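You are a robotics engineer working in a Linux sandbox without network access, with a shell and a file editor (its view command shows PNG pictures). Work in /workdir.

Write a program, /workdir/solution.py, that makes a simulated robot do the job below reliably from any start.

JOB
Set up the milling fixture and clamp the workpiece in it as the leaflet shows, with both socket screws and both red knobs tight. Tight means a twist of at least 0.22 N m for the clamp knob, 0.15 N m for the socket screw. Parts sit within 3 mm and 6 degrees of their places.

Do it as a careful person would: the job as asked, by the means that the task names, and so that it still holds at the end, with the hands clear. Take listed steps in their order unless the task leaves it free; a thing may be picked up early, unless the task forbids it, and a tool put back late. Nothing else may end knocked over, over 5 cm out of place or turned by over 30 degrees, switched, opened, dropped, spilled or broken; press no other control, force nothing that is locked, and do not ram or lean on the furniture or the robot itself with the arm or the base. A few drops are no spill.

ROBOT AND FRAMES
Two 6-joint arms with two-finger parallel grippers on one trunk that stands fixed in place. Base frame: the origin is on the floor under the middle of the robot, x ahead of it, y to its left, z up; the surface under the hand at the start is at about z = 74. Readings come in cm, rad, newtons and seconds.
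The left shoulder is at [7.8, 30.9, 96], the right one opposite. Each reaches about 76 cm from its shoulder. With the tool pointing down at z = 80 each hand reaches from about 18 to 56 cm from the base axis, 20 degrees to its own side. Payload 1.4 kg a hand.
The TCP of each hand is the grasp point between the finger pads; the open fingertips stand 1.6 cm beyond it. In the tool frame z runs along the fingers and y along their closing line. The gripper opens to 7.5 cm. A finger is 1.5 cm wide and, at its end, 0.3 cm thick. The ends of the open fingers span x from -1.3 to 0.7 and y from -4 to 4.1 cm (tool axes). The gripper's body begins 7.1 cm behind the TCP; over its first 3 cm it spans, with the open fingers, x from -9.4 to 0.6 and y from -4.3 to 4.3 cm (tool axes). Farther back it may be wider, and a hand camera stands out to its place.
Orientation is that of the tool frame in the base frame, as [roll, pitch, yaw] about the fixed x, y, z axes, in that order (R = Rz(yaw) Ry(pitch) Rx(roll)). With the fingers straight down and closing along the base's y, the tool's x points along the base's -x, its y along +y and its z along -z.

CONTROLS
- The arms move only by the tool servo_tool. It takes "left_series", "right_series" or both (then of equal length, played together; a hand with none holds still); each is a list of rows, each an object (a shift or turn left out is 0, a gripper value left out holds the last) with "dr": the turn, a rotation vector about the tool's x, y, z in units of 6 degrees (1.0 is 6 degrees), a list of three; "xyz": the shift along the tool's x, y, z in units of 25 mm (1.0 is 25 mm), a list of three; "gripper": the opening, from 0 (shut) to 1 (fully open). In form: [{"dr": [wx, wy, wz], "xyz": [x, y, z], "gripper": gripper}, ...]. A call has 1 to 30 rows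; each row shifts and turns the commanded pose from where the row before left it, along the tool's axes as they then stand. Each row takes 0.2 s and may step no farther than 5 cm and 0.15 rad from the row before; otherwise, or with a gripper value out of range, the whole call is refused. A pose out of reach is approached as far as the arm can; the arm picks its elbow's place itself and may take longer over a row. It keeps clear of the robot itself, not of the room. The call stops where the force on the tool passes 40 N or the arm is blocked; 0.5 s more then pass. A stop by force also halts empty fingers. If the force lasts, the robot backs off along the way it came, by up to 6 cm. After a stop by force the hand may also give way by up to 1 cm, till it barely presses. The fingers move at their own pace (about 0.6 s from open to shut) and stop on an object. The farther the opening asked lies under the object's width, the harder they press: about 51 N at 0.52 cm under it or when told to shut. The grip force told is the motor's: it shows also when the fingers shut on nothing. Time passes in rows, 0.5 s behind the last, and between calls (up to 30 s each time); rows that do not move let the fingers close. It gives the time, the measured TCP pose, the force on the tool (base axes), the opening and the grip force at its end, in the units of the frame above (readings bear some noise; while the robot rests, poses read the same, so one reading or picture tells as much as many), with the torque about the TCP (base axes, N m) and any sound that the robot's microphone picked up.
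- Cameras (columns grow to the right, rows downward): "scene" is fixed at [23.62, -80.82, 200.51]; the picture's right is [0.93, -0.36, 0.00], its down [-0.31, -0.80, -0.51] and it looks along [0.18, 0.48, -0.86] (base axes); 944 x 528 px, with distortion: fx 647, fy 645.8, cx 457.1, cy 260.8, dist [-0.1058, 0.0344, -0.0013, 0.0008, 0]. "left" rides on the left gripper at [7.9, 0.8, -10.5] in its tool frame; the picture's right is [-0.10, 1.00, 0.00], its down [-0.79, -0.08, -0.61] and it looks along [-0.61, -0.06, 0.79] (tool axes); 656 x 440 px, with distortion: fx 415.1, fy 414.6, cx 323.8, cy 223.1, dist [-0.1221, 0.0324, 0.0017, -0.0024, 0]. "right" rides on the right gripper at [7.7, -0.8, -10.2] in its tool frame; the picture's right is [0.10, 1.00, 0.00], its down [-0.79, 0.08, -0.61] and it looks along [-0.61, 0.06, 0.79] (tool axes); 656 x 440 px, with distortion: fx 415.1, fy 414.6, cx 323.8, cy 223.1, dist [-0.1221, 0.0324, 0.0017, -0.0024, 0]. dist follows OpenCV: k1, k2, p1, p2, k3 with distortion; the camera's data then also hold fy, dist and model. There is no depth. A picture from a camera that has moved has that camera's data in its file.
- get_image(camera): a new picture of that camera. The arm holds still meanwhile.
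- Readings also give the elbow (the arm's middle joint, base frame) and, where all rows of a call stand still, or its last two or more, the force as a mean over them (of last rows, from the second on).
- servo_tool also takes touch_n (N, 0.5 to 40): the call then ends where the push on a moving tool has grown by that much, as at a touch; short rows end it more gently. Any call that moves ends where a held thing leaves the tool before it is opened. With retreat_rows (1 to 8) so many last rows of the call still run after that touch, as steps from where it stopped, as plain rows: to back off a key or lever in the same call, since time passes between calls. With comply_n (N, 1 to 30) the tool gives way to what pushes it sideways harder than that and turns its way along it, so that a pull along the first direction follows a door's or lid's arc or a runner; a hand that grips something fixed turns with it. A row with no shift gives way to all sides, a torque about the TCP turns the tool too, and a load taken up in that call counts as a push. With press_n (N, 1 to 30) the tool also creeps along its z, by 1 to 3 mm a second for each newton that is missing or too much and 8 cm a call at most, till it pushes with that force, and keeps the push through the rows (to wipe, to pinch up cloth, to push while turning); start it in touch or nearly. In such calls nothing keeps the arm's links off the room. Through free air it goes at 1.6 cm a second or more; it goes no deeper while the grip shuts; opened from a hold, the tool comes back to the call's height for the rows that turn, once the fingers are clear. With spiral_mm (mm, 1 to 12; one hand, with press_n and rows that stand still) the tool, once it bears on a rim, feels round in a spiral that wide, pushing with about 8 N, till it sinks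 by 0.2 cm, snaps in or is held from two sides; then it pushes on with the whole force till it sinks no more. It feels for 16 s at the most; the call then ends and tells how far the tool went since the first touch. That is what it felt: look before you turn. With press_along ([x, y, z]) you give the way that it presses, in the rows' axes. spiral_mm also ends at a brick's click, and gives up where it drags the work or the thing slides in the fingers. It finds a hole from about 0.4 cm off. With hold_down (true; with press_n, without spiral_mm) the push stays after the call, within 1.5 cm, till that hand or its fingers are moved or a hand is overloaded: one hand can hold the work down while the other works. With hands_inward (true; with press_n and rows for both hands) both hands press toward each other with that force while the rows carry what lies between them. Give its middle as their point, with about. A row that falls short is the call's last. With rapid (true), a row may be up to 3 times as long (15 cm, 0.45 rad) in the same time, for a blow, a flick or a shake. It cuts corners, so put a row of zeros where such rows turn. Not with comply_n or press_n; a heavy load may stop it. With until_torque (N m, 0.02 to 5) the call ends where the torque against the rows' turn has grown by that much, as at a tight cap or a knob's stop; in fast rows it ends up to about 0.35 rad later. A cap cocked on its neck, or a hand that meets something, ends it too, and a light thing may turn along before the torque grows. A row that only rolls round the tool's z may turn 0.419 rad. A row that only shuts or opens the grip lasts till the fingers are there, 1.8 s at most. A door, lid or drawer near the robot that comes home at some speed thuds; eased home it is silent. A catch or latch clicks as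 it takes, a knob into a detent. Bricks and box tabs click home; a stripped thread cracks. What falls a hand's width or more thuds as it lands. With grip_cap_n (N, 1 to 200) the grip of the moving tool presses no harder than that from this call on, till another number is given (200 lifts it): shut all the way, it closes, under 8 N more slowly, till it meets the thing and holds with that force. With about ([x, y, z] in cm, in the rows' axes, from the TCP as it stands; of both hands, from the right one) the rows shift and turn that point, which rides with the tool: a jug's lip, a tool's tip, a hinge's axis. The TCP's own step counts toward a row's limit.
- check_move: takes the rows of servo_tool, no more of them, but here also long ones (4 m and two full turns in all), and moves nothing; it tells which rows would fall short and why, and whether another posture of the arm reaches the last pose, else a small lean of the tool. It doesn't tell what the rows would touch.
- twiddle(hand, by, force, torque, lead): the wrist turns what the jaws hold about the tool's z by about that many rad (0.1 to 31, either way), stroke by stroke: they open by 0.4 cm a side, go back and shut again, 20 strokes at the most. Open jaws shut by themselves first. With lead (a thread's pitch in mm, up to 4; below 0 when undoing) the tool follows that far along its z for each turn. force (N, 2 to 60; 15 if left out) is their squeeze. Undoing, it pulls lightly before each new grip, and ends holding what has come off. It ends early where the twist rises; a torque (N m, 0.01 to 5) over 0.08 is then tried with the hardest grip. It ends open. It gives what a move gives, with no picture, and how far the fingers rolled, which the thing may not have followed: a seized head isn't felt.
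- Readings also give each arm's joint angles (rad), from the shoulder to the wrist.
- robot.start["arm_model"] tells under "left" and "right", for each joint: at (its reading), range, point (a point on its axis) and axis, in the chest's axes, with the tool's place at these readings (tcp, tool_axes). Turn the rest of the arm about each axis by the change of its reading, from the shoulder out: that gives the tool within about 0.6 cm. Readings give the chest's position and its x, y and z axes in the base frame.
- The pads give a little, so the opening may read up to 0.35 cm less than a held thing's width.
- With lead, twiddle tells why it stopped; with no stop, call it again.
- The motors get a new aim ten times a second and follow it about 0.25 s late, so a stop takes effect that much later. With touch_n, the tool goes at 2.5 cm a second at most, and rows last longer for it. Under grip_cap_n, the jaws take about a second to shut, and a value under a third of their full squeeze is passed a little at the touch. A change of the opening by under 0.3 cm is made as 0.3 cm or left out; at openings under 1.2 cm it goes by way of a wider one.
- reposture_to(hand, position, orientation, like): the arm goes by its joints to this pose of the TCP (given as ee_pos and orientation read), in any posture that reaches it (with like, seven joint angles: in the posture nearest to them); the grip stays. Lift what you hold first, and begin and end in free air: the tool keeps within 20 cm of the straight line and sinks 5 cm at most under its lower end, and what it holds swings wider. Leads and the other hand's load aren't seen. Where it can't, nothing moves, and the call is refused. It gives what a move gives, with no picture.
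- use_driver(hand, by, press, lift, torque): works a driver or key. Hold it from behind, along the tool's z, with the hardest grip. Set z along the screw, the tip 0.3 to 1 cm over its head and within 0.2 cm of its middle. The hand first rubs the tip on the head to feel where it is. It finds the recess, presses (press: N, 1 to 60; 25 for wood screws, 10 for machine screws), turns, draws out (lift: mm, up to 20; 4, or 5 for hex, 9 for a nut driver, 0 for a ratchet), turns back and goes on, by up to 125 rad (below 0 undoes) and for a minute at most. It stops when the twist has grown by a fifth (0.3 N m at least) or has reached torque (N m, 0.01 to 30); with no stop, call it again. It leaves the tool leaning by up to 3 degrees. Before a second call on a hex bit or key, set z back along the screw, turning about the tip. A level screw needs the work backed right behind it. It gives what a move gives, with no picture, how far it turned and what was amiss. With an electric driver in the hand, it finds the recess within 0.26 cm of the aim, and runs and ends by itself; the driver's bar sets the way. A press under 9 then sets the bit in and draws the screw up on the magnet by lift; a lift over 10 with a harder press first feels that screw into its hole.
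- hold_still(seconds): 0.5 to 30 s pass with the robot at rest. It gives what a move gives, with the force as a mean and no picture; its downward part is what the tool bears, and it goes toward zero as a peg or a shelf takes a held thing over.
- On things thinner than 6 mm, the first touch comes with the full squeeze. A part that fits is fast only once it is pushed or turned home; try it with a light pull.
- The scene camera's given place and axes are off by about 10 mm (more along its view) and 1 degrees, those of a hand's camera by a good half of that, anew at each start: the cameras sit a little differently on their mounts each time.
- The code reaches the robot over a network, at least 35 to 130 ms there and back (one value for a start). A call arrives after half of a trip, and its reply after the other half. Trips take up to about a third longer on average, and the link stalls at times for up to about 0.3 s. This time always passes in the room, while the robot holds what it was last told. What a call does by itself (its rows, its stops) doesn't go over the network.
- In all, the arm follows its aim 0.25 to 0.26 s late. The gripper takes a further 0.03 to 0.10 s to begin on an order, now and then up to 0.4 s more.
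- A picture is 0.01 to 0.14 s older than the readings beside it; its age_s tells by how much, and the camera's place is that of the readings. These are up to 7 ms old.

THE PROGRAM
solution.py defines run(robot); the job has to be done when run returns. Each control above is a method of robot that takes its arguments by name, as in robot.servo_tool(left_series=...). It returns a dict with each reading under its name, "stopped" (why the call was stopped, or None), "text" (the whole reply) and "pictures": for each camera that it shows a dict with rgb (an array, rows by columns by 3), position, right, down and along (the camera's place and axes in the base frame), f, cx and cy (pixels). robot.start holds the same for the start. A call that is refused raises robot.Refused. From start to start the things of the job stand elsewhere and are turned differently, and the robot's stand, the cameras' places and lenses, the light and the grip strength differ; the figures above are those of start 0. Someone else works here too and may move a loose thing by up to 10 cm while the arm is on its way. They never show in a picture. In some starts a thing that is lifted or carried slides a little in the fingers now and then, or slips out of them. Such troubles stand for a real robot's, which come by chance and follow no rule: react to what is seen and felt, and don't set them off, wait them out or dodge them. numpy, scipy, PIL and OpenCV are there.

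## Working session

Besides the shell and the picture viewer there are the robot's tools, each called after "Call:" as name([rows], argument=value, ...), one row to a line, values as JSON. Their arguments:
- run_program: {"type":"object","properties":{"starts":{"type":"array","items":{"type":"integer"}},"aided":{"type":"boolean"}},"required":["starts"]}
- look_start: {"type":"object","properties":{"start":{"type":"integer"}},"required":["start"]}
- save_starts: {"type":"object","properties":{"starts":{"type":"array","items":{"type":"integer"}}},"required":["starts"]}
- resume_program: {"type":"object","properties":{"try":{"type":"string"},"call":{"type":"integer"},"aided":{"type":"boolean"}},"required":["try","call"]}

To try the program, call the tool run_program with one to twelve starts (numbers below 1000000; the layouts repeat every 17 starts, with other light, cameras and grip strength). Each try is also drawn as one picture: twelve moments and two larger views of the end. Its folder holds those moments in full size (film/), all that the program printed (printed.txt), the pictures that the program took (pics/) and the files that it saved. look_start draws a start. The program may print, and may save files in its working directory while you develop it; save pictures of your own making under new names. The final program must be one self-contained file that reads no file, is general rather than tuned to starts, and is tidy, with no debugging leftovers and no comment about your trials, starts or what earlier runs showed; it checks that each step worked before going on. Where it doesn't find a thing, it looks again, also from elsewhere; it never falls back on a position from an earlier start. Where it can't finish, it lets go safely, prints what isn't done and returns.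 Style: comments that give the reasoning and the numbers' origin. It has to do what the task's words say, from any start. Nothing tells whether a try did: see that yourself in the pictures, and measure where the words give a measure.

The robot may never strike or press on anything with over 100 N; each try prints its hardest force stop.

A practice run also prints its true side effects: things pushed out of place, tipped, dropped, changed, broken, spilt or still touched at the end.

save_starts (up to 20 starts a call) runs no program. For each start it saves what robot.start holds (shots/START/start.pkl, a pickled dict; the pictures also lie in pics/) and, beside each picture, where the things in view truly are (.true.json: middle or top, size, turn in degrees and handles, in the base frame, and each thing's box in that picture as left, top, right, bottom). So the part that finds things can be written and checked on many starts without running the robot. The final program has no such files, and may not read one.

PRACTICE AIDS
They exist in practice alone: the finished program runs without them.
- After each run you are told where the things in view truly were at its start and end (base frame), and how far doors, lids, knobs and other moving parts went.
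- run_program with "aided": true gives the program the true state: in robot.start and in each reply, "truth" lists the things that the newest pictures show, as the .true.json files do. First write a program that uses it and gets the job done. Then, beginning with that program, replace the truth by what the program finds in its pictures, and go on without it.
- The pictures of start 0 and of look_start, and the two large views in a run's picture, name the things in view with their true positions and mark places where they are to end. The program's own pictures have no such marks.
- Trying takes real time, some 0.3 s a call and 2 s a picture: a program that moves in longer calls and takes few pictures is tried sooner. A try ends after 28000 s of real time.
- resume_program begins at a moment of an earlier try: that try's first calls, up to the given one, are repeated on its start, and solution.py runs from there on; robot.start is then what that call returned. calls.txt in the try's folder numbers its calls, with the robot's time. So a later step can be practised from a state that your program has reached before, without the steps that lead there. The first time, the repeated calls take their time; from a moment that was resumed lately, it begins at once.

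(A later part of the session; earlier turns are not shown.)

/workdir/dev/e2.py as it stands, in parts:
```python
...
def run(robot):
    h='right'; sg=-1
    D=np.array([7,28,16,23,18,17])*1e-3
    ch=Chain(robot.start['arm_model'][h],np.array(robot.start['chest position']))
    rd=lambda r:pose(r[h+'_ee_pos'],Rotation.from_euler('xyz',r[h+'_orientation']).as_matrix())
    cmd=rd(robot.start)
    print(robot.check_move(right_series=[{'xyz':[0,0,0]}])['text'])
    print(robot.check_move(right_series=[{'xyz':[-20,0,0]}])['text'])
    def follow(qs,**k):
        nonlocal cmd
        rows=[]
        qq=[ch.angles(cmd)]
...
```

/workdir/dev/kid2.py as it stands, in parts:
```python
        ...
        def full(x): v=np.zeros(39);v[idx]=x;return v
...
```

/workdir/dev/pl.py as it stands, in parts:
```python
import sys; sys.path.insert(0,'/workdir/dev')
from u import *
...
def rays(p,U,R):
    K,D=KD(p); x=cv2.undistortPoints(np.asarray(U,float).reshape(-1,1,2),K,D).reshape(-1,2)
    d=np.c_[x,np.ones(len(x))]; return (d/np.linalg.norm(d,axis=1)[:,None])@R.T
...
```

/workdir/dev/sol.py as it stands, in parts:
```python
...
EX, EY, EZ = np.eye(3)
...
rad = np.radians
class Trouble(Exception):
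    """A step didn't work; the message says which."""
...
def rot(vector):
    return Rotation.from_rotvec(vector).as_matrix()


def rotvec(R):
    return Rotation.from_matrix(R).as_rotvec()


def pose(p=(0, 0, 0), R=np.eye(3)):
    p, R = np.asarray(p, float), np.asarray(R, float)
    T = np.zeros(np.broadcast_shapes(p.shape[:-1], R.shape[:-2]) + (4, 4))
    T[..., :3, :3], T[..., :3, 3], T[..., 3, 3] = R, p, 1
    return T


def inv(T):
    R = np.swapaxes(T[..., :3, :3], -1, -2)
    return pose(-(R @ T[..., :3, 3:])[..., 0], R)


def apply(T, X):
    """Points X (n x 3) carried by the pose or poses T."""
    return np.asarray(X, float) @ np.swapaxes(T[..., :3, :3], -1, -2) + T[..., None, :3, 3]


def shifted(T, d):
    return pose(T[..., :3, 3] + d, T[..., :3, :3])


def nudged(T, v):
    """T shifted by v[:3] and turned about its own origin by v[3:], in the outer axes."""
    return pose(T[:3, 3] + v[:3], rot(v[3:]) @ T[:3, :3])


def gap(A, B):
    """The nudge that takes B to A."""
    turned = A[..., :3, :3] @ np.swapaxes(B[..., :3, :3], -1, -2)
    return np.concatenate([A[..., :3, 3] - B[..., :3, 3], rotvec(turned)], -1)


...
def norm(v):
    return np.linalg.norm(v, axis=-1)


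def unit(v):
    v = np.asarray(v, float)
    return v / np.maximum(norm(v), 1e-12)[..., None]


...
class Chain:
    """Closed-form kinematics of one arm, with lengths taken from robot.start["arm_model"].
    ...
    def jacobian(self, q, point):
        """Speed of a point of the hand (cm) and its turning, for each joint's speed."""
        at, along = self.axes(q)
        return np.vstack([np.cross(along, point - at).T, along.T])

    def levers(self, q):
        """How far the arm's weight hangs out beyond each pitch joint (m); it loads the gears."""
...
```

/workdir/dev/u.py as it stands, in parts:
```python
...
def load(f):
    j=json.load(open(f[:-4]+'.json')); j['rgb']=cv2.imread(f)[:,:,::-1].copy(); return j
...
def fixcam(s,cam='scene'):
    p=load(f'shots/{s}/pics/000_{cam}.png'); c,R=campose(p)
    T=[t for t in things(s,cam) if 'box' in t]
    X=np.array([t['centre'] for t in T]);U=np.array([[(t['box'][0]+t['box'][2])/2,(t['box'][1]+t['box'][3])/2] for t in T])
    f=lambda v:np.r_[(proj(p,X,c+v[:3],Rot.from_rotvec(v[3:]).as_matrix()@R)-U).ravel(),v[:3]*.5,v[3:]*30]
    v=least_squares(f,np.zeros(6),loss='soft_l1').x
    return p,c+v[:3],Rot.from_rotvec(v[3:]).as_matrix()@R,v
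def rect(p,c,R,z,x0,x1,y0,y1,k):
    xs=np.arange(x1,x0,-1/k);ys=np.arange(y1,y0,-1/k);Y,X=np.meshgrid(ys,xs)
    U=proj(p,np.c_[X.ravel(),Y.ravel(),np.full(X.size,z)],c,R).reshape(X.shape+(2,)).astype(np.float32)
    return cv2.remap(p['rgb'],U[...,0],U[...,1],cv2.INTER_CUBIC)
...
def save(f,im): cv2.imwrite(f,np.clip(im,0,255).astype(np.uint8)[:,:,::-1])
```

View /workdir/v/a.png

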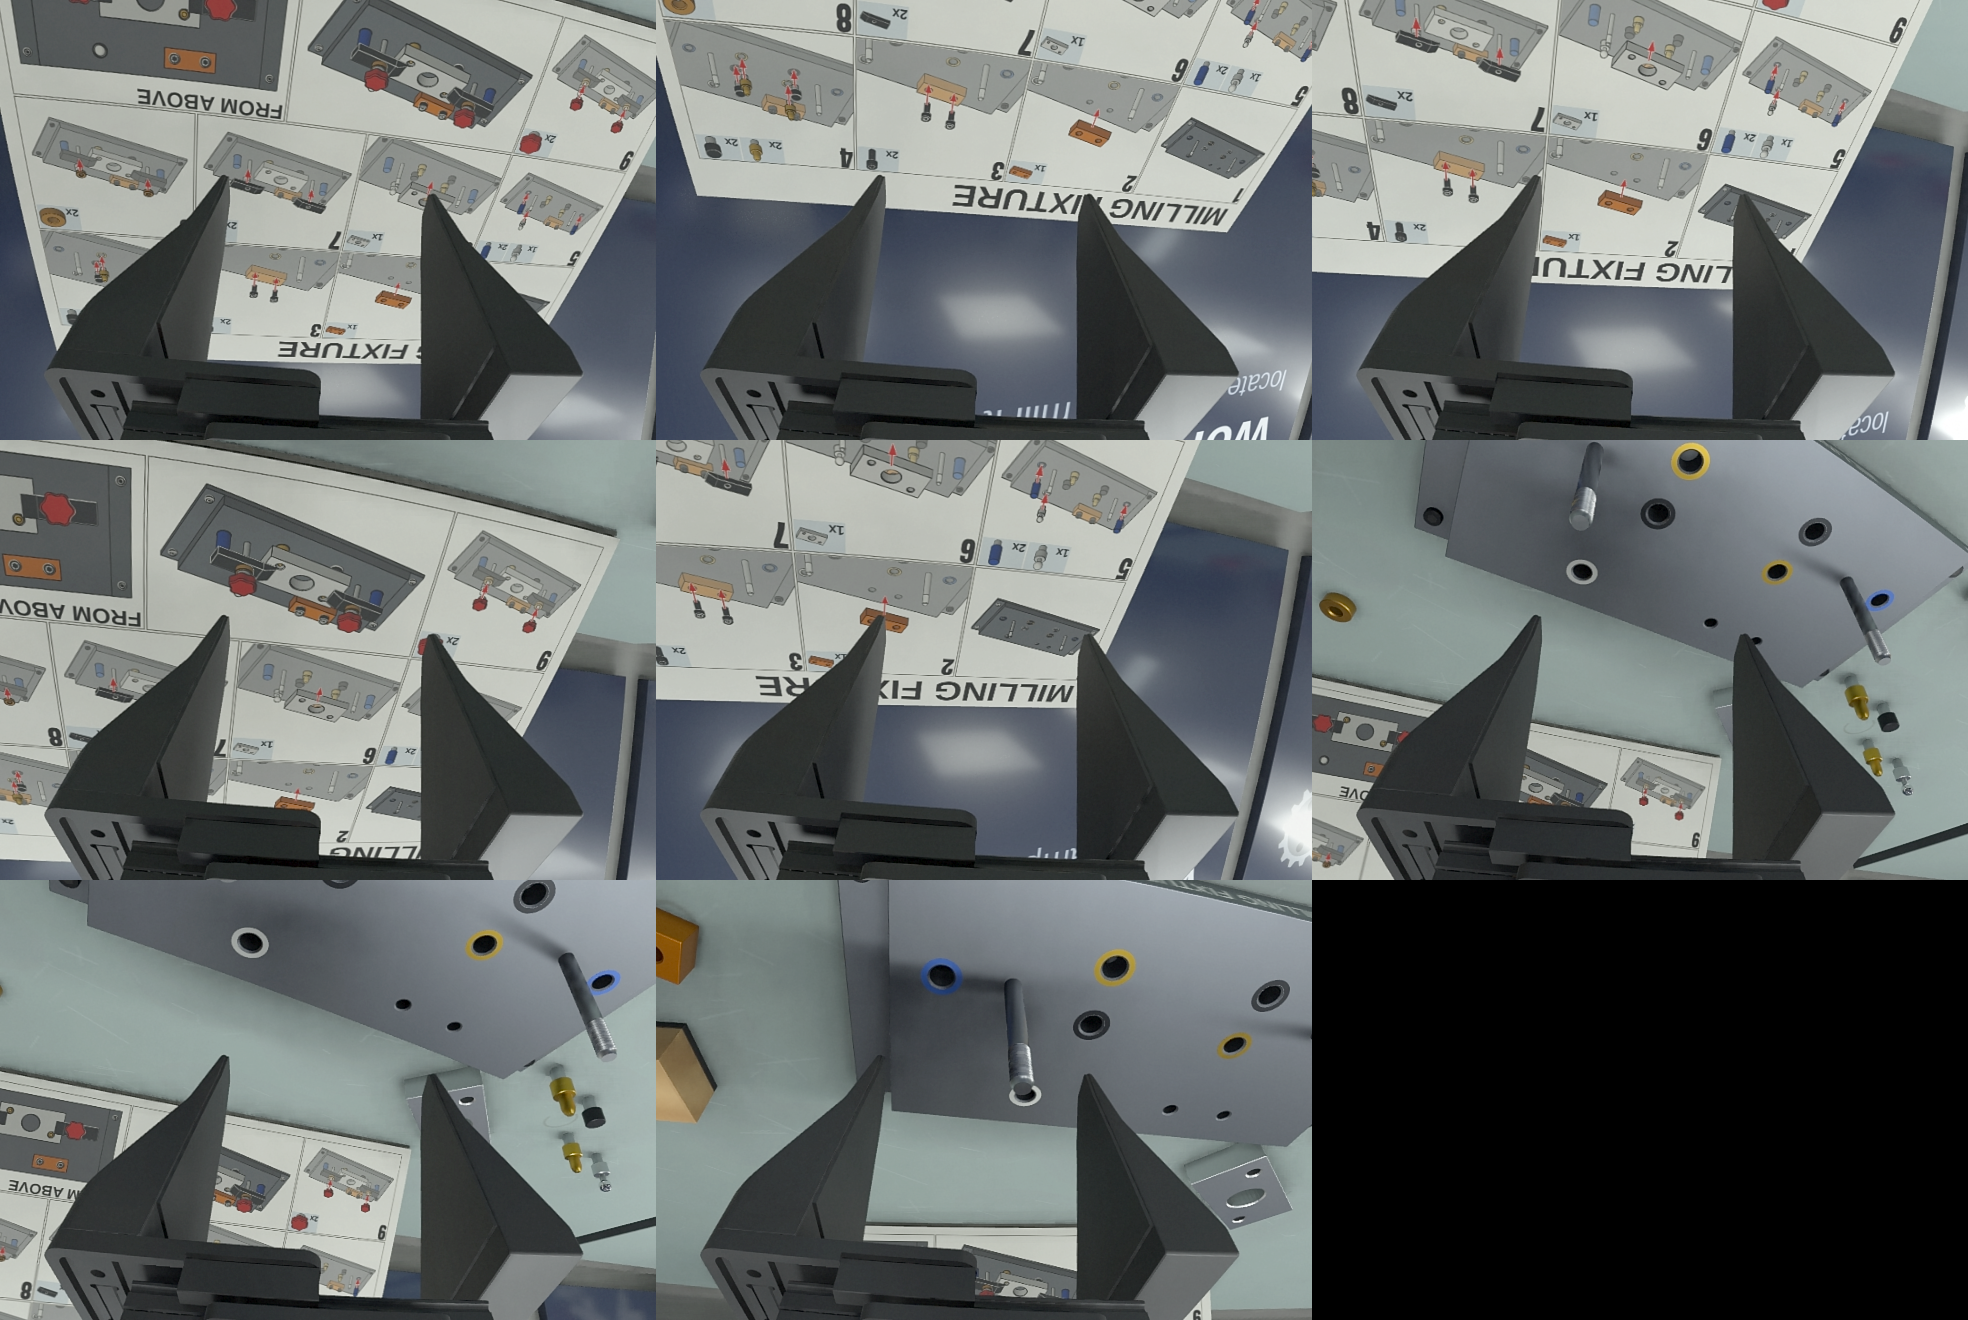

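```bash
cd /workdir && python3 - <<'E'
import sys; sys.path.insert(0,'dev')
from u import *
from pl import rays
p=load('runs/003_start0/pics/003_right.png')
c=np.array([7.7,-.8,-10.2]);R=Rot.from_matrix(np.array([[0.10,1.00,0.00],[-0.79,0.08,-0.61],[-0.61,0.06,0.79]]).T).as_matrix()
U=np.array([[222,177],[200,220],[150,255],[90,300],[48,365],[228,180],[142,355],[432,195],[465,235],[565,345],[582,372],[510,372]],float)
d=rays(p,U,R)
print(np.c_[U,c+d*((.7-c[0])/d[:,0])[:,None]])
E
python3 - <<'E'
import json,glob
for s in (10,11,0):
  for f in glob.glob(f'/workdir/shots/{s}/pics/*.true.json'):
    j=json.load(open(f)); print(s,f[-18:],[k for k in j if k!='things'],{k:j[k] for k in j if k!='things'} if s==0 else '')
    for t in j['things']:
        if t['name'].split()[-1] not in 'button pin post ball workpiece clamp washer knob screw'.split() and t['name']!='setting block': print(t)
E
```

```text
[[222.   177.     0.7   -3.3    0.86]
 [200.   220.     0.7   -3.45  -1.38]
 [150.   255.     0.7   -4.32  -2.89]
 [ 90.   300.     0.7   -5.13  -4.43]
 [ 48.   365.     0.7   -5.25  -6.07]
 [228.   180.     0.7   -3.08   0.71]
 [142.   355.     0.7   -3.59  -5.66]
 [432.   195.     0.7    3.41   0.86]
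 [465.   235.     0.7    3.97  -1.12]
 [565.   345.     0.7    5.36  -4.86]
 [582.   372.     0.7    5.45  -5.56]
 [510.   372.     0.7    3.75  -5.59]]
10 00_scene.true.json ['time_s'] 
{'name': 'plug block', 'centre': [42.8, 23.8, 75.0], 'size': [18.0, 8.8, 2.0], 'yaw': -84.0, 'tilt': 0, 'foot_top_z': [74.0, 76.0], 'box': [419, 140, 459, 186]}
10 00_right.true.json ['time_s'] 
{'name': 'plug block', 'centre': [42.8, 23.8, 75.0], 'size': [18.0, 8.8, 2.0], 'yaw': -84.0, 'tilt': 0, 'foot_top_z': [74.0, 76.0], 'box': [547, 145, 666, 225]}
10 000_left.true.json ['time_s'] 
{'name': 'plug block', 'centre': [42.8, 23.8, 75.0], 'size': [18.0, 8.8, 2.0], 'yaw': -84.0, 'tilt': 0, 'foot_top_z': [74.0, 76.0], 'box': [450, 127, 651, 233]}
11 00_scene.true.json ['time_s'] 
11 00_right.true.json ['time_s'] 
11 000_left.true.json ['time_s'] 
0 00_scene.true.json ['time_s'] {'time_s': 0.0}
0 00_right.true.json ['time_s'] {'time_s': 0.0}
0 000_left.true.json ['time_s'] {'time_s': 0.0}
```

```bash
cd /workdir && cat runs/003_start0/pics/003_right.json && cat > dev/src/20_arm.py <<'E'
# --------------------------------------------------------------------------- moving an arm
# All poses are in the plate's frame: origin on its top, midway between the two studs.

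TABLE = -2.                 # the plate's top lies 2 cm over the table
FULL_OPENING = 7.5
# Friction keeps a joint behind its command (rad), the more the farther the arm hangs out.
DRAG = np.array([6.5, 9, 4, 20, 18, 15]) * 1e-3
DRAG_PER_LEVER = np.array([0, 47, 50, 40, 0, 0]) * 1e-3
SAG_PER_LEVER = np.array([0, 13, 0, 0, 0, 0]) * 1e-3
PLAY = np.array([3, 1.35, .3, .2, 2, .9]) * 1e-3        # gear play between motor and link
RUN_UP = np.array([14, 18, 22, 25, 25, 25]) * 1e-3      # longer than one stick-slip jump


class Arm:
    """One arm: what it was told, what it reads, and where its hand truly is.

    Joint angles are true ones, unless they are called readings or aims.
    """

    def __init__(self, robot, side):
        start = robot.start
        self.robot, self.side = robot, side
        self.chain = Chain(start["arm_model"][side], np.array(start["chest position"]))
        self.out = np.sign(self.chain.base[1])          # +1 on the left, -1 on the right
        # The calibration refines these four; the task gives the table's height as 74 cm.
        self.stand = pose([0, 0, TABLE - 74])
        self.zero, self.flex = np.zeros(6), np.zeros(6)
        self.note(start)
        self.eye = inv(self.chain.tool(self.reading)) @ camera_pose(start["pictures"][side])
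        self.aim = self.goal = self.reading
        self.way = np.zeros(6)                          # the direction each joint last went
        self.extra_drag = np.zeros(6)
        self.in_step = False                            # whether the robot's command is known
        self.held = None

    def note(self, reply):
        get = lambda name: reply[f"{self.side}_{name}"]
        R = Rotation.from_euler("xyz", get("orientation")).as_matrix()
        self.reading = self.chain.angles(pose(get("ee_pos"), R))
        self.opening, self.squeeze = get("opening"), get("grasp_force")
        self.force, self.torque = np.array(get("ft_force")), np.array(get("wrist_torque"))
        self.posture = get("joint angles")

    def links(self):
        """The readings less the gear play: a link stays behind the motor that pushes it."""
        return self.reading - PLAY * np.sign(self.aim - self.reading)

    def true(self, links):
        return links + self.zero + self.flex * self.chain.levers(links)

    @property
    def q(self):
        return self.true(self.links())

    def tool(self, q=None):
        return self.stand @ self.chain.tool(self.q if q is None else q)

    def angles(self, T):
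        return self.chain.angles(inv(self.stand) @ T)

    def slack(self, q):
        return self.chain.slack(q - self.zero)

    def command(self, q, way):
        """The aim that brings the joints to q when they arrive in the directions `way`."""
        lever = self.chain.levers(q - self.zero)
        drag = DRAG + DRAG_PER_LEVER * abs(lever) + self.extra_drag + PLAY
        return q - self.zero - (self.flex + SAG_PER_LEVER) * lever + way * drag

    def send(self, aims, pace=4.5, opening=None, **options):
        """Run the aims as servo rows of `pace` cm at most; tells whether a stop ended them."""
        path = [self.aim]
        for aim in np.clip(aims, self.chain.low + .005, self.chain.high - .005):
            for count in itertools.count(1):
                steps = np.linspace(path[-1], aim, count + 1)
                T = self.chain.tool(steps)
                step = gap(T[1:], T[:-1])
                if norm(step[:, :3]).max() < pace and norm(step[:, 3:]).max() < .14:
                    break
            path += list(steps[1:])
        T = self.chain.tool(np.array(path))
        rows = [{"xyz": (d[:3, 3] / 2.5).tolist(), "dr": (rotvec(d[:3, :3]) / rad(6)).tolist()}
                for d in inv(T[:-1]) @ T[1:]]
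        if opening is not None:
            rows[0]["gripper"] = float(np.clip(opening / FULL_OPENING, 0, 1))
        for first in range(0, len(rows), 30):
            reply = self.robot.servo_tool(**{self.side + "_series": rows[first:first + 30]}, **options)
            self.note(reply)
            if reply["stopped"] or "commanded pose" in reply["text"]:
                # The robot has put its command about where the tool is.
                self.aim, self.in_step = self.reading, False
                self.goal, self.way = self.q, np.zeros(6)
                return True
        self.aim = path[-1]
        return False

    def resync(self):
        """In free air, make the robot's command equal to the one tracked here."""
        if not self.in_step:
            T = self.chain.tool(self.aim)
            try:
                self.note(self.robot.reposture_to(
                    hand=self.side, position=T[:3, 3].tolist(), like=self.posture,
                    orientation=Rotation.from_matrix(T[:3, :3]).as_euler("xyz").tolist()))
                self.in_step = True
            except self.robot.Refused:
                pass

    def follow(self, path, trim=0, **options):
        """Go through joint angles, each aim ahead of its joint by that joint's friction."""
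        aims = []
        for q in path:
            way = np.where(abs(q - self.goal) > 1e-3, np.sign(q - self.goal), self.way)
            if (way != self.way).any():
                aims.append(self.command(self.goal, way) + trim)
            aims.append(self.command(q, way) + trim)
            self.goal, self.way = q, way
        return self.send(aims, **options)

    def line(self, T, step=1.):
        """Joint angles along the straight way from the present goal to the pose T."""
        start = self.tool(self.goal)
        whole = gap(T, start)
        count = int(max(norm(whole[:3]) / step, norm(whole[3:]) / .1)) + 1
        return self.angles(np.array([nudged(start, whole * k / count) for k in range(1, count + 1)]))

    def settle(self, T, onward=-EZ, point=None, within=.05, tries=6):
        """Bring a point of the hand to rest, to `within` cm, where the pose T has it.

        A joint that comes in slowly from one side stops nearly the same each time, so the
        approach is repeated with the miss taken off. Each joint comes from the side that
        the next motion, `onward`, continues. Returns the trim for that motion.
        """
        q = self.angles(T)
        onward = self.angles(shifted(T, onward)) - q
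        way = np.where(abs(onward) > 2e-3, np.sign(onward), np.where(self.way, self.way, 1))
        point = T[:3, 3] if point is None else point
        lever = self.chain.jacobian(q, apply(inv(self.stand), [point])[0])[:3]
        trim = np.zeros(6)
        for attempt in range(tries):
            back = q - way * RUN_UP
            aims = [self.command(back, -way)] * 2
            aims += [self.command(x, way) for x in np.linspace(back, q, 6)[[0, 1, 2, 3, 4, 5, 5]]]
            self.goal, self.way = q, way
            if self.send(np.array(aims) + trim):
                raise Trouble("the hand met something on its way")
            miss = q - self.q
            if attempt == 0:
                self.extra_drag = self.extra_drag + .15 * np.clip(miss * way, -.01, .01)
            if norm(lever @ miss * [1, 1, .5]) < within * (1 + .15 * attempt):
                break
            trim = trim + np.clip(miss, -.03, .03) * (.8 if attempt == 0 else .5)
        return trim

    def grip(self, opening, force=200):
        """Move the fingers to an opening (cm), pressing with `force` N at most."""
        reply = self.robot.servo_tool(
            **{self.side + "_series": [{"gripper": float(np.clip(opening / FULL_OPENING, 0, 1))}]},
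            grip_cap_n=force)
        self.note(reply)
        return self.opening

    def look(self):
        return View(self, self.robot.get_image(camera=self.side)["pictures"][self.side])


E
cat > dev/src/30_view.py <<'E'
# --------------------------------------------------------------------------- pictures

def camera_pose(shot):
    axes = np.array([shot["right"], shot["down"], shot["along"]], float).T
    return pose(shot["position"], rot(rotvec(axes)))


class View:
    """A hand camera's picture, freed of distortion, with the arm's state at that time."""

    BORDER = np.array([36, 24])     # room for the corners, which the undistortion draws out

    def __init__(self, arm, shot):
        self.arm, self.links, self.opening = arm, arm.links(), arm.opening
        self.focal = np.array([shot["f"], shot["fy"]])
        self.middle = np.array([shot["cx"], shot["cy"]]) + self.BORDER
        self.size = np.array(shot["rgb"].shape[1::-1]) + 2 * self.BORDER
        lens = lambda c: np.array([[shot["f"], 0, c[0]], [0, shot["fy"], c[1]], [0, 0, 1]])
        maps = cv2.initUndistortRectifyMap(lens(self.middle - self.BORDER), np.array(shot["dist"], float),
                                           None, lens(self.middle), tuple(self.size), cv2.CV_32FC1)
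        rgb = np.ascontiguousarray(shot["rgb"], np.uint8)
        self.rgb = cv2.remap(rgb, *maps, cv2.INTER_CUBIC, borderMode=cv2.BORDER_REPLICATE)
        self.inside = cv2.remap(np.ones(rgb.shape[:2], np.uint8), *maps, cv2.INTER_NEAREST) > 0

    @property
    def tool(self):
        return self.arm.tool(self.arm.true(self.links))

    @property
    def camera(self):
        return self.tool @ self.arm.eye

    def pixels(self, X):
        """Pixels of points in the camera's frame."""
        return X[..., :2] / np.maximum(X[..., 2:], .5) * self.focal + self.middle

    def project(self, X):
        return self.pixels(apply(inv(self.camera), X))

    def rays(self, pixels):
        """Directions in the camera's frame."""
        flat = (np.asarray(pixels, float) - self.middle) / self.focal
        return np.concatenate([flat, np.ones(flat.shape[:-1] + (1,))], -1)

    def on_level(self, pixels, z):
        """Where the pixels' rays meet the height z."""
        C = self.camera
        d = self.rays(pixels) @ C[:3, :3].T
        return C[:3, 3] + d * ((z - C[2, 3]) / np.minimum(d[..., 2:], -1e-3))

    def paint(self, mask, clouds, grow=0):
        """Fill the outlines of convex point clouds, given in the camera's frame."""
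        for X in clouds:
            if X[:, 2].max() > 1:
                hull = cv2.convexHull(np.round(self.pixels(X) * 8).astype(np.int32))
                cv2.fillConvexPoly(mask, hull, 1, shift=3)
                if grow:
                    cv2.polylines(mask, [hull], True, 1, 2 * grow + 1, shift=3)
        return mask

    def blank(self):
        return np.zeros(self.size[::-1], np.uint8)

    def free(self, grow=5):
        """The pixels that the hand itself doesn't cover."""
        clouds = [apply(inv(self.arm.eye), X) for X in hand_outline(self.opening)]
        return self.inside & (self.paint(self.blank(), clouds, grow) == 0)

    def smooth(self):
        return cv2.GaussianBlur(self.rgb.astype(np.float32), (0, 0), .7)


def sample(image, pixels, method=cv2.INTER_LINEAR):
    """The image's values at pixels (... x 2); 0 outside it."""
    flat = np.asarray(pixels, np.float32).reshape(-1, 2)
    wide = np.resize(flat, (len(flat) // 1024 + 1, 1024, 2))     # remap takes no longer rows
    values = cv2.remap(image.view(np.uint8) if image.dtype == bool else image, wide, None, method)
    return values.reshape(-1, *image.shape[2:])[:len(flat)].reshape(pixels.shape[:-1] + image.shape[2:])


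def find_edges(image, pixels, normals, contrast, reach):
    """Search along each normal for the steepest step; gives its offset (px) and its height.

    `contrast` weighs the channels of a step outward; where it is zero any step counts.
    """
    offsets = np.arange(-reach - 1, reach + 1.01, .5)
    along = normals[:, None, ::-1] * [1, -1]
    across = pixels[:, None] + offsets[:, None] * normals[:, None]
    profile = sum(sample(image, across + k * along) for k in (-1, 0, 1)) / 3
    slope = profile[:, 2:] - profile[:, :-2]
    step = np.where(contrast.any(1)[:, None], (slope * contrast[:, None]).sum(2), norm(slope))
    row, best = np.arange(len(step)), step[:, 1:-1].argmax(1) + 1
    a, b, c = step[row, best - 1], step[row, best], step[row, best + 1]
    offset = offsets[best + 1] + .5 * np.clip(.5 * (a - c) / np.minimum(a - 2 * b + c, -1e-6), -1, 1)
    return offset, np.where((b >= a) & (b >= c), b, 0)


def edge_rows(view, camera, X, normals, pivot):
    """How far points move along their picture normals (px) for a nudge about the pivot."""
    Y = apply(inv(camera), X)
    flat = normals * view.focal / Y[:, 2:]
    g = np.c_[flat, -(flat * Y[:, :2]).sum(1) / Y[:, 2]] @ camera[:3, :3].T
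    return np.c_[g, np.cross(X - pivot, g)]


E
cat > dev/src/40_shapes.py <<'E'
# --------------------------------------------------------------------------- the hand's shape
# Tool frame, cm. A finger is a plate: straight on the camera's side, slanting on the other.

FINGER = np.array([[1.6, -.7, .3],          # z, its edge away from the camera, thickness
                   [-1, -3.2, .6],
                   [-5, -7.3, 1.9],
                   [-7.1, -9.4, 1.9]])
FINGER_EDGE = .7


def corners(x, y, z):
    return np.array(list(itertools.product(x, y, z)), float)


def hand_outline(opening):
    """Convex point clouds that cover what the hand camera sees of the hand."""
    clouds = [corners((-9.4, 1.3), (-6, 6), (-5.9, -9))]
    for side in (-1, 1):
        rings = [corners((back, FINGER_EDGE), side * (opening / 2 + np.array([0, thick])), [z])
                 for z, back, thick in FINGER]
        clouds += [np.vstack(pair) for pair in zip(rings, rings[1:])]
    return clouds


E
cat > dev/src/50_calib.py <<'E'
# --------------------------------------------------------------------------- the plate
# Measured on the plate, in its own frame (cm).

POST_HOLES = np.array([[0, 10.8], [0, -10.8]])          # blue rings
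PIN_HOLES = np.array([[1.5, 3.8], [-1.5, -3.8]])        # yellow rings
BUTTON_HOLES = np.array([[-1.5, 3.8], [1.5, -3.8]])     # black rings
BALL_HOLES = np.array([[6.6, -5.8]])                    # white ring
TAPPED_HOLES = np.array([[6.6, 6.4], [6.6, 2.8]])
STUDS = np.array([[0, 7.8], [0, -7.8]])
HOLES = np.vstack([POST_HOLES, PIN_HOLES, BUTTON_HOLES, BALL_HOLES, TAPPED_HOLES])
PLATE_X, PLATE_Y, RING_RADIUS = (-4.99, 8.95), (-12.96, 12.96), .86
FINGERTIPS = np.array([[.62, -3.9, 1.48], [.62, 3.9, 1.48]])    # their corners, open, tool frame


def level(xy, z=0.):
    xy = np.asarray(xy, float)
    return np.concatenate([xy, np.full(xy.shape[:-1] + (1,), z)], -1)


def circle(count):
    angle = np.arange(count) * 2 * np.pi / count
    return np.c_[np.cos(angle), np.sin(angle), 0 * angle]


def plate_edges():
    """Points on the rings' and the top's outlines, their tangents and their colour steps."""
    ring = circle(24)
    steps = [[.6, .2, -.8]] * 2 + [[-.6, -.3, .75]] * 2 + [[.58] * 3] * 2 + [[-.58] * 3]
    edges = [np.c_[level(hole) + RING_RADIUS * ring, np.cross(EZ, ring), np.tile(step, (24, 1))]
             for hole, step in zip(HOLES, steps)]
    top = corners(PLATE_X, PLATE_Y, [0])[[0, 2, 3, 1, 0]]
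    for a, b in zip(top, top[1:]):
        edges.append(np.c_[a + np.linspace(.03, .97, 30)[:, None] * (b - a),
                           np.tile(np.r_[unit(b - a), 0, 0, 0], (30, 1))])
    return np.hsplit(np.vstack(edges), 3)


def dark_spots(view):
    value = cv2.GaussianBlur(view.rgb.max(2), (0, 0), .8).astype(np.float32) + 6
    around = cv2.morphologyEx(value, cv2.MORPH_CLOSE, np.ones((35, 35), np.uint8))
    _, _, stats, middles = cv2.connectedComponentsWithStats(((value < .55 * around) & view.free(10)).view(np.uint8))
    area = stats[:, 4]
    return middles[(area > 12) & (area < 1200) & (area > .45 * stats[:, 2] * stats[:, 3])]


def match_holes(view):
    """A rough camera pose from the pattern of the plate's holes, or None.

    The arm's readings may be 6 degrees off, so the pattern is allowed to be shifted freely,
    turned somewhat and scaled by a quarter.
    """
    spots = dark_spots(view)
    if len(spots) < 5:
        return None
    seen, holes = view.on_level(spots, 0)[:, :2] @ [1, 1j], HOLES @ [1, 1j]
    best = 0, None
    for a, b in itertools.combinations(holes, 2):
        factor = (seen[None] - seen[:, None]) / (b - a)
        first, second = np.nonzero((abs(abs(factor) - 1.02) < .22) & (abs(np.angle(factor)) < .5))
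        if abs(b - a) > 6 and len(first):
            guess = seen[first, None] + factor[first, second, None] * (holes - a)
            apart = abs(guess[..., None] - seen)
            score = np.exp(-(apart.min(2) / .6) ** 2).sum(1)
            best = max(best, (score.max(), apart[score.argmax()]), key=lambda x: x[0])
    if best[0] < 3.8:
        return None
    near, which = best[1].min(1) < 1, best[1].argmin(1)
    camera = shifted(view.camera, level([(s := (holes - seen[which])[near].mean()).real, s.imag]))
    for reach in (10, 5):
        if near.sum() < 5:
            return None
        miss = lambda v: np.r_[(view.pixels(apply(inv(nudged(camera, v)), level(HOLES[near])))
                                - spots[which[near]]).ravel(), v[:3] * .2, v[3:] * 5]
        camera = nudged(camera, least_squares(miss, np.zeros(6), loss="soft_l1").x)
        apart = norm(view.pixels(apply(inv(camera), level(HOLES)))[:, None] - spots)
        near, which = apart.min(1) < reach, apart.argmin(1)
    return camera


def fit_plate(view, camera, free, reaches):
    """Refine a camera pose on the plate's edges.

    Gives the pose, its information matrix, and the number and the share of edges that agree.
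    """
    X, tangent, contrast = plate_edges()
    image, start = view.smooth(), camera
    shown = sample(free, view.pixels(apply(inv(camera), X)), cv2.INTER_NEAREST) > 0
    X, tangent, contrast = X[shown], tangent[shown], contrast[shown]
    if len(X) < 30:
        return camera, np.zeros((6, 6)), 0, 0
    prior = np.diag([1., 1, 1, 400, 400, 400]) * 64 / reaches[0] ** 3
    for reach in reaches:
        at = view.pixels(apply(inv(camera), X))
        normals = unit(view.pixels(apply(inv(camera), X + .01 * tangent)) - at)[:, ::-1] * [-1, 1]
        offset, height = find_edges(image, at, normals, contrast, reach)
        weight = (height > 4) / (1 + (offset * 4 / reach) ** 2)
        J = -edge_rows(view, camera, X, normals, camera[:3, 3])
        information = J.T * weight @ J
        camera = nudged(camera, np.linalg.solve(information + prior,
                                                J.T @ (weight * offset) + prior @ gap(start, camera)))
    good = ((abs(offset) < .6) & (height > 4)).sum()
    return camera, information, good, good / len(X)


def fingertip_pixels(views):
    """The open fingers' corners in the picture; they are what is dark in nearly all views."""
    grey = np.percentile([view.smooth().mean(2) for view in views], 75, axis=0)
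    tips = []
    for u, v in np.round(views[0].pixels(apply(inv(views[0].arm.eye), FINGERTIPS))).astype(int):
        left, top = u - 65, v - 70
        window = grey[top:top + 150, left:left + 130]
        middle = (np.median(window[:15]) + np.percentile(window[-30:], 20)) / 2
        _, labels, stats, _ = cv2.connectedComponentsWithStats((window < middle).view(np.uint8))
        finger = 1 + stats[1:, 4].argmax()
        row = top + stats[finger, 1]
        column = left + int(round(np.nonzero(labels[row - top + 1] == finger)[0].mean()))
        light = np.median(grey[row - 8:row - 3, column - 8:column + 9])
        dark = np.percentile(grey[row + 4:row + 10, column - 2:column + 3], 30)
        cover = np.clip((light - grey[row - 4:row + 8, column - 10:column + 11]) / (light - dark), 0, 1)
        rows = np.arange(row - 4, row + 8)
        edge = np.interp(.5, np.maximum.accumulate(cover[:, 9:12].mean(1)), rows)
        mass = np.clip(cover - .2, 1e-6, .6)
        tips.append([column + np.interp(edge + 3, rows, mass @ np.arange(-10, 11) / mass.sum(1)), edge])
    return views[0].rays(tips)[:, :2]


class Calibration:
    """Works out the robot's true geometry from pictures of the plate and of the fingertips.

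    For each arm: the joints' zeros, their flex under weight, and the camera's seat. For
    both: where the robot stands. The priors are the sizes of error that the task states.
    """

    ARM_PRIOR = np.r_[[.035] * 6, 1e-5, .006, .006, .015, .015, 1e-5, [.6] * 3, [.012] * 3]
    STAND_PRIOR = np.array([100, 100, 1, .002, .002, .3])
    NOISE = np.diag([.025] * 3 + [.0008] * 3) ** 2      # what the model leaves unexplained

    def __init__(self, arms):
        self.arms = arms
        self.nominal = [(arm.stand, arm.eye) for arm in arms]
        self.sights = {arm.side: [] for arm in arms}
        self.tips = {}
        self.values = np.zeros(6 + 18 * len(arms))

    def add(self, view, camera, information):
        spread = np.linalg.inv(information + 1e-3 * np.eye(6)) * .5 + self.NOISE
        self.sights[view.arm.side].append((view.links, camera, np.linalg.cholesky(np.linalg.inv(spread)).T))

    def misses(self, values):
        misses = [values]
        for arm, (stand, eye), own in zip(self.arms, self.nominal, values[6:].reshape(-1, 18) * self.ARM_PRIOR):
            arm.stand = nudged(stand, values[:6] * self.STAND_PRIOR)
            arm.zero, arm.flex, arm.eye = own[:6], own[6:12], nudged(eye, own[12:])
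            if self.sights[arm.side]:
                links, cameras, weights = map(np.array, zip(*self.sights[arm.side]))
                miss = (weights @ gap(arm.tool(arm.true(links)) @ arm.eye, cameras)[..., None])[..., 0]
                misses.append((miss / (1 + (norm(miss)[:, None] / 8) ** 2) ** .35).ravel())
            if arm.side in self.tips:
                X = apply(inv(arm.eye), FINGERTIPS)
                misses.append((X[:, :2] / X[:, 2:] - self.tips[arm.side]).ravel() / .0015)
        return np.concatenate(misses)

    def solve(self):
        before = [arm.true(np.zeros(6)) for arm in self.arms]
        self.values = least_squares(self.misses, self.values, x_scale="jac", max_nfev=40).x
        self.misses(self.values)
        for arm, zero in zip(self.arms, before):
            arm.goal = arm.goal + arm.true(np.zeros(6)) - zero


E
```

```text
{"position": [56.65, -18.02, 87.76], "right": [-0.3003, 0.9509, -0.0748], "down": [-0.0293, 0.0692, 0.9972], "along": [0.9534, 0.3016, 0.0071], "f": 415.1, "cx": 323.8, "cy": 223.1, "fy": 414.6, "dist": [-0.1221, 0.0324, 0.0017, -0.0024, 0], "model": "radial", "age_s": 0.035}
```

```bash
cd /workdir && python3 - <<'E'
import re
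p='dev/src/20_arm.py'; s=open(p).read()
s=s.replace('''        self.eye = inv(self.chain.tool(self.reading)) @ camera_pose(start["pictures"][side])
        self.aim = self.goal = self.reading
''','''        self.given_eye = self.eye = inv(self.chain.tool(self.reading)) @ camera_pose(start["pictures"][side])
        self.aim = self.goal = self.reading
''')
s=s.replace('''    def tool(self, q=None):''','''    @property
    def goal(self):
        """Where the last motion was meant to end; kept as readings, to outlast a calibration."""
        return self.true(self.goal_links)

    @goal.setter
    def goal(self, q):
        self.goal_links = q - self.zero - self.flex * self.chain.levers(q - self.zero)

    def tool(self, q=None):''')
s=s.replace('''        return View(self, self.robot.get_image(camera=self.side)["pictures"][self.side])
''','''        shot = self.robot.get_image(camera=self.side)["pictures"][self.side]
        self.reading = self.chain.angles(camera_pose(shot) @ inv(self.given_eye))
        return View(self, shot)
''')
open(p,'w').write(s)
p='dev/src/50_calib.py'; s=open(p).read()
s=s.replace('''        before = [arm.true(np.zeros(6)) for arm in self.arms]
''','').replace('''        for arm, zero in zip(self.arms, before):
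            arm.goal = arm.goal + arm.true(np.zeros(6)) - zero
''','')
a=s.index('def level('); b=s.index('def plate_edges')
s=s[:a]+s[b:]
a=s.index('# Measured on the plate'); b=s.index('def plate_edges')
consts=s[a:b]
s=s[:a]+'\n'+s[b:]
s=s.replace('-- the plate\n','-- calibration\n')
open(p,'w').write(s)
p='dev/src/10_chain.py'; s=open(p).read()
s=s.replace('''    def slack(self, q):''','''    def raised(self, q, rise):
        """The angles with the hand `rise` cm higher; drawn in or tipped where they must be."""
        _, upper, fore, _ = self.lengths
        out = upper * np.sin(q[..., 1]) + fore * np.sin(q[..., 1] + q[..., 2])
        up = upper * np.cos(q[..., 1]) + fore * np.cos(q[..., 1] + q[..., 2]) + rise
        bend = np.clip((out ** 2 + up ** 2 - upper ** 2 - fore ** 2) / (2 * upper * fore), -.9, 1)
        elbow = np.maximum(np.arccos(bend), np.minimum(q[..., 2], .3))
        along, across = upper + fore * np.cos(elbow), fore * np.sin(elbow)
        shoulder = np.arccos(np.clip(up / np.hypot(along, across), -1, 1)) - np.arctan2(across, along)
        pitch = np.clip(q[..., 1:4].sum(-1) - shoulder - elbow, np.minimum(q[..., 3], self.low[3] + .1),
                        np.maximum(q[..., 3], self.high[3] - .1))
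        q = np.array(np.broadcast_to(q, elbow.shape + (6,)))
        q[..., 1:4] = np.stack([shoulder, elbow, pitch], -1)
        return q

    def slack(self, q):''')
open(p,'w').write(s)
open('dev/src/40_shapes.py','w').write('''# --------------------------------------------------------------------------- shapes
# All sizes (cm) were measured on the things themselves. The plate, in its own frame:

POST_HOLES = np.array([[0, 10.8], [0, -10.8]])          # blue rings
PIN_HOLES = np.array([[1.5, 3.8], [-1.5, -3.8]])        # yellow rings
BUTTON_HOLES = np.array([[-1.5, 3.8], [1.5, -3.8]])     # black rings
BALL_HOLES = np.array([[6.6, -5.8]])                    # white ring
TAPPED_HOLES = np.array([[6.6, 6.4], [6.6, 2.8]])
STUDS = np.array([[0, 7.8], [0, -7.8]])
HOLES = np.vstack([POST_HOLES, PIN_HOLES, BUTTON_HOLES, BALL_HOLES, TAPPED_HOLES])
PLATE_X, PLATE_Y, RING_RADIUS = (-4.99, 8.95), (-12.96, 12.96), .86
STUD_TOP = 6.5

# A finger, in the tool frame, is a plate: straight on the camera's side, slanting on the other.
FINGER = np.array([[1.6, -.7, .3],          # z, its edge away from the camera, thickness
                   [-1, -3.2, .6],
                   [-5, -7.3, 1.9],
                   [-7.1, -9.4, 1.9]])
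FINGER_EDGE = .7
FINGERTIPS = np.array([[.62, -3.9, 1.48], [.62, 3.9, 1.48]])    # the open fingers' corners


def level(xy, z=0.):
    xy = np.asarray(xy, float)
    return np.concatenate([xy, np.full(xy.shape[:-1] + (1,), z)], -1)


def circle(count):
    angle = np.arange(count) * 2 * np.pi / count
    return np.c_[np.cos(angle), np.sin(angle), 0 * angle]


def corners(x, y, z):
    return np.array(list(itertools.product(x, y, z)), float)


def hand_outline(opening):
    """Convex point clouds that cover what the hand camera sees of the hand."""
    clouds = [corners((-9.4, 1.3), (-6, 6), (-5.9, -9))]
    for side in (-1, 1):
        rings = [corners((back, FINGER_EDGE), side * (opening / 2 + np.array([0, thick])), [z])
                 for z, back, thick in FINGER]
        clouds += [np.vstack(pair) for pair in zip(rings, rings[1:])]
    return clouds


def hand_balls(opening, shut=None):
    """Balls (x, y, z, radius) that fill the hand, its fingers anywhere from `shut` to `opening`.

    Those far from the fingertips are 0.6 cm too large: small turns move them more.
    """
    balls = []
    inner = opening if shut is None else shut
    for z in (1.45, 1, .5, 0, -.6, -1.3, -2.1, -3, -4, -5.2, -6.4):
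        back, thick = (np.interp(-z, -FINGER[:, 0], FINGER[:, k]) for k in (1, 2))
        r = thick / 2
        for x in np.linspace(back + r, FINGER_EDGE - r, int((FINGER_EDGE - back) / (.45 + 1.2 * r)) + 2):
            for y in np.linspace(inner, opening, int((opening - inner) / (1.2 + 2 * r) + .9) + 1) / 2 + r:
                balls += [[x, y, z, r], [x, -y, z, r]]
    balls += [[*p, 2.1] for p in corners(np.linspace(-7.9, -.8, 4), np.linspace(-4, 4, 5), [-8.6])]
    balls += [[-4.4, 0, z, 4.6] for z in (-13, -16.6)]                      # motor and wrist
    balls += [[*p, 1.5] for p in corners((8, 9.2), (-.9, .9), (-10.8, -12))]    # camera
    balls += [[x, 0, -12.5, 2] for x in (1.5, 4, 6.5)]                      # its stalk
    return np.array(balls)


class Piece:
    """A convex piece of a thing: a block, or a body turned about an upright axis."""

    def __init__(self, colour, points, turned=False):
        self.colour, self.points, self.turned = colour, np.asarray(points, float), turned
        low, high = self.points.min(0), self.points.max(0)
        self.middle, self.half = (low + high) / 2, (high - low) / 2

    def distance(self, X):
        """Distance of points from the box or cylinder round the piece; below 0 inside."""
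        d = abs(X - self.middle)
        if self.turned:
            d = np.stack([np.hypot(d[..., 0], d[..., 1]), d[..., 2]], -1) - self.half[1:]
        else:
            d = d - self.half
        return norm(np.maximum(d, 0)) + np.minimum(d.max(-1), 0)


def turned(colour, *profile, at=(0, 0)):
    """A piece from its (radius, height) pairs."""
    return Piece(colour, np.vstack([r * circle(28) + [*at, z] for r, z in profile]), True)


def block(colour, x, y, z):
    return Piece(colour, corners(x, y, z))


class Shape:
    """A kind of thing, the right way up, with the origin in the middle of its underside."""

    def __init__(self, name, pieces, holes=()):
        self.name, self.pieces, self.holes = name, pieces, holes
        self.points = np.vstack([piece.points for piece in pieces])
        self.middle = (self.points.min(0) + self.points.max(0)) / 2
        self.radius = norm(self.points - self.middle).max()
        self.height = self.points[:, 2].max()


class Thing:
    def __init__(self, shape, T):
        self.shape, self.T = shape, T

    @property
    def middle(self):
        return apply(self.T, [self.shape.middle])[0]

    def distance(self, X):
        X = apply(inv(self.T), X)
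        return np.min([piece.distance(X) for piece in self.shape.pieces], axis=0)


PLATE = Shape("plate", [block("plate", PLATE_X, PLATE_Y, (TABLE, 0)),
                        block("plate", PLATE_X, (-15, 15), (TABLE, TABLE + .6))]
              + [turned("steel", (.4, 0), (.4, STUD_TOP), at=stud) for stud in STUDS])
TRUNK = Shape("trunk", [block("black", (-15, 13), (-42, 42), (0, 92)),      # in the base frame
                        block("black", (-15, 6), (-7, 7), (0, 170))])


''')
open('dev/src/70_plan.py','w').write('''# --------------------------------------------------------------------------- keeping clear

def arm_balls(arm, q, hand):
    """Middles and radii of balls that fill the hand and the arm, for joint angles q (n x 6)."""
    joints = apply(arm.stand, arm.chain.joints(q))
    share = np.array([0, .25, .5, .75, 1])[:, None]
    forearm = joints[:, 1:2] * (1 - share) + joints[:, 2:3] * share
    return (np.concatenate([apply(arm.tool(q), hand[:, :3]), forearm], 1),
            np.r_[hand[:, 3], [5.] * len(share)])


def clearance(X, radii, things, floor=TABLE, enough=3.):
    """The least room (cm, up to `enough`) that each set of balls X (n x m x 3) has."""
    room = np.minimum((X[..., 2] - radii).min(1) - floor, enough)
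    reach = radii + enough
    low, high = (X - reach[:, None]).min((0, 1)), (X + reach[:, None]).max((0, 1))
    under = X[..., 2] - reach
    for thing in things:
        points = apply(thing.T, thing.shape.points)
        a, b = points.min(0), points.max(0)
        if (a < high).all() and (b > low).all():
            i, j = np.nonzero((under < b[2]) & (abs(X[..., 0] - (a[0] + b[0]) / 2) < reach + (b[0] - a[0]) / 2)
                              & (abs(X[..., 1] - (a[1] + b[1]) / 2) < reach + (b[1] - a[1]) / 2))
            np.minimum.at(room, i, thing.distance(X[i, j]) - radii[j])
    return room


def route(arm, goal, room_at, margin=1.5):
    """Joint angles to the goal: up, across no higher than need be, and down; or None.

    `room_at(q)` gives the clearance. Near the two ends the way may be as tight as they are.
    """
    start = arm.goal
    span = max(abs(goal - start).max() / .12, norm(arm.tool(goal)[:3, 3] - arm.tool(start)[:3, 3]) / 1.5)
    share = np.linspace(0, 1, int(span) + 2)
    rises = np.r_[np.arange(-12, 12, 1.5), 12:31:3]
    level_way = start + share[:, None] * (goal - start)
    grid = arm.chain.raised(level_way[:, None], rises)
    room = room_at(grid.reshape(-1, 6)).reshape(grid.shape[:2])
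    ends = np.minimum(room[[0, -1], list(rises).index(0)] - .05, margin)
    far = share * span
    needed = np.minimum(margin, np.minimum(ends[0] + .5 * far, ends[1] + .5 * (span - far)))
    blocked = (room < needed[:, None]) | (arm.slack(grid) < .03)
    blocked[:, rises > 0] = room[:, rises > 0] < needed[:, None]
    over = np.where(blocked.any(1), len(rises) - blocked[:, ::-1].argmax(1), 0)
    if over.max() == len(rises):
        return None
    height = arm.tool(level_way)[:, 2, 3]
    z = height + rises[over]
    z[[0, -1]] = np.maximum(z, height)[[0, -1]]
    z = np.max([z, np.r_[z[1:], z[-1]], np.r_[z[0], z[:-1]]], axis=0)
    z = np.minimum(np.maximum.accumulate(z), np.maximum.accumulate(z[::-1])[::-1])
    way = arm.chain.raised(level_way, z - height)
    upward = lambda q, rise: arm.chain.raised(q, np.linspace(0, rise, int(rise / 2) + 2))
    return np.vstack([upward(start, z[0] - height[0])[1:], thinned(way),
                      upward(goal, z[-1] - height[-1])[::-1][1:]])


def thinned(path, tolerance=.006):
    """The path without the points that lie about on the way between their neighbours."""
    if len(path) < 3:
        return path[1:]
    off = abs(path - np.linspace(path[0], path[-1], len(path))).max(1)
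    worst = off.argmax()
    if off[worst] < tolerance:
        return path[-1:]
    return np.vstack([thinned(path[:worst + 1], tolerance), thinned(path[worst:], tolerance)])


''')
E
python3 - <<'E'
import sys; sys.path.insert(0,'/workdir/dev')
import os; os.chdir('/workdir')
from u import *
# trunk and table extents from the scene pictures
ims=[]
for s in (0,6,12):
    p,c,R,v=fixcam(s)
    for z in (74,):
        im=rect(p,c,R,z,-20,120,-100,100,3.2).copy()
        for x in range(-20,121,20): cv2.line(im,(0,int((120-x)*3.2)),(8,int((120-x)*3.2)),(255,0,0),1); cv2.putText(im,str(x),(10,int((120-x)*3.2)+4),0,.4,(255,255,0))
        for y in range(-80,100,20): cv2.putText(im,'|'+str(y),(int((100-y)*3.2)-2,12),0,.4,(255,255,0))
        ims.append(im)
save('v/a.png',grid(ims,3))
E
```

```text
(no output)
```

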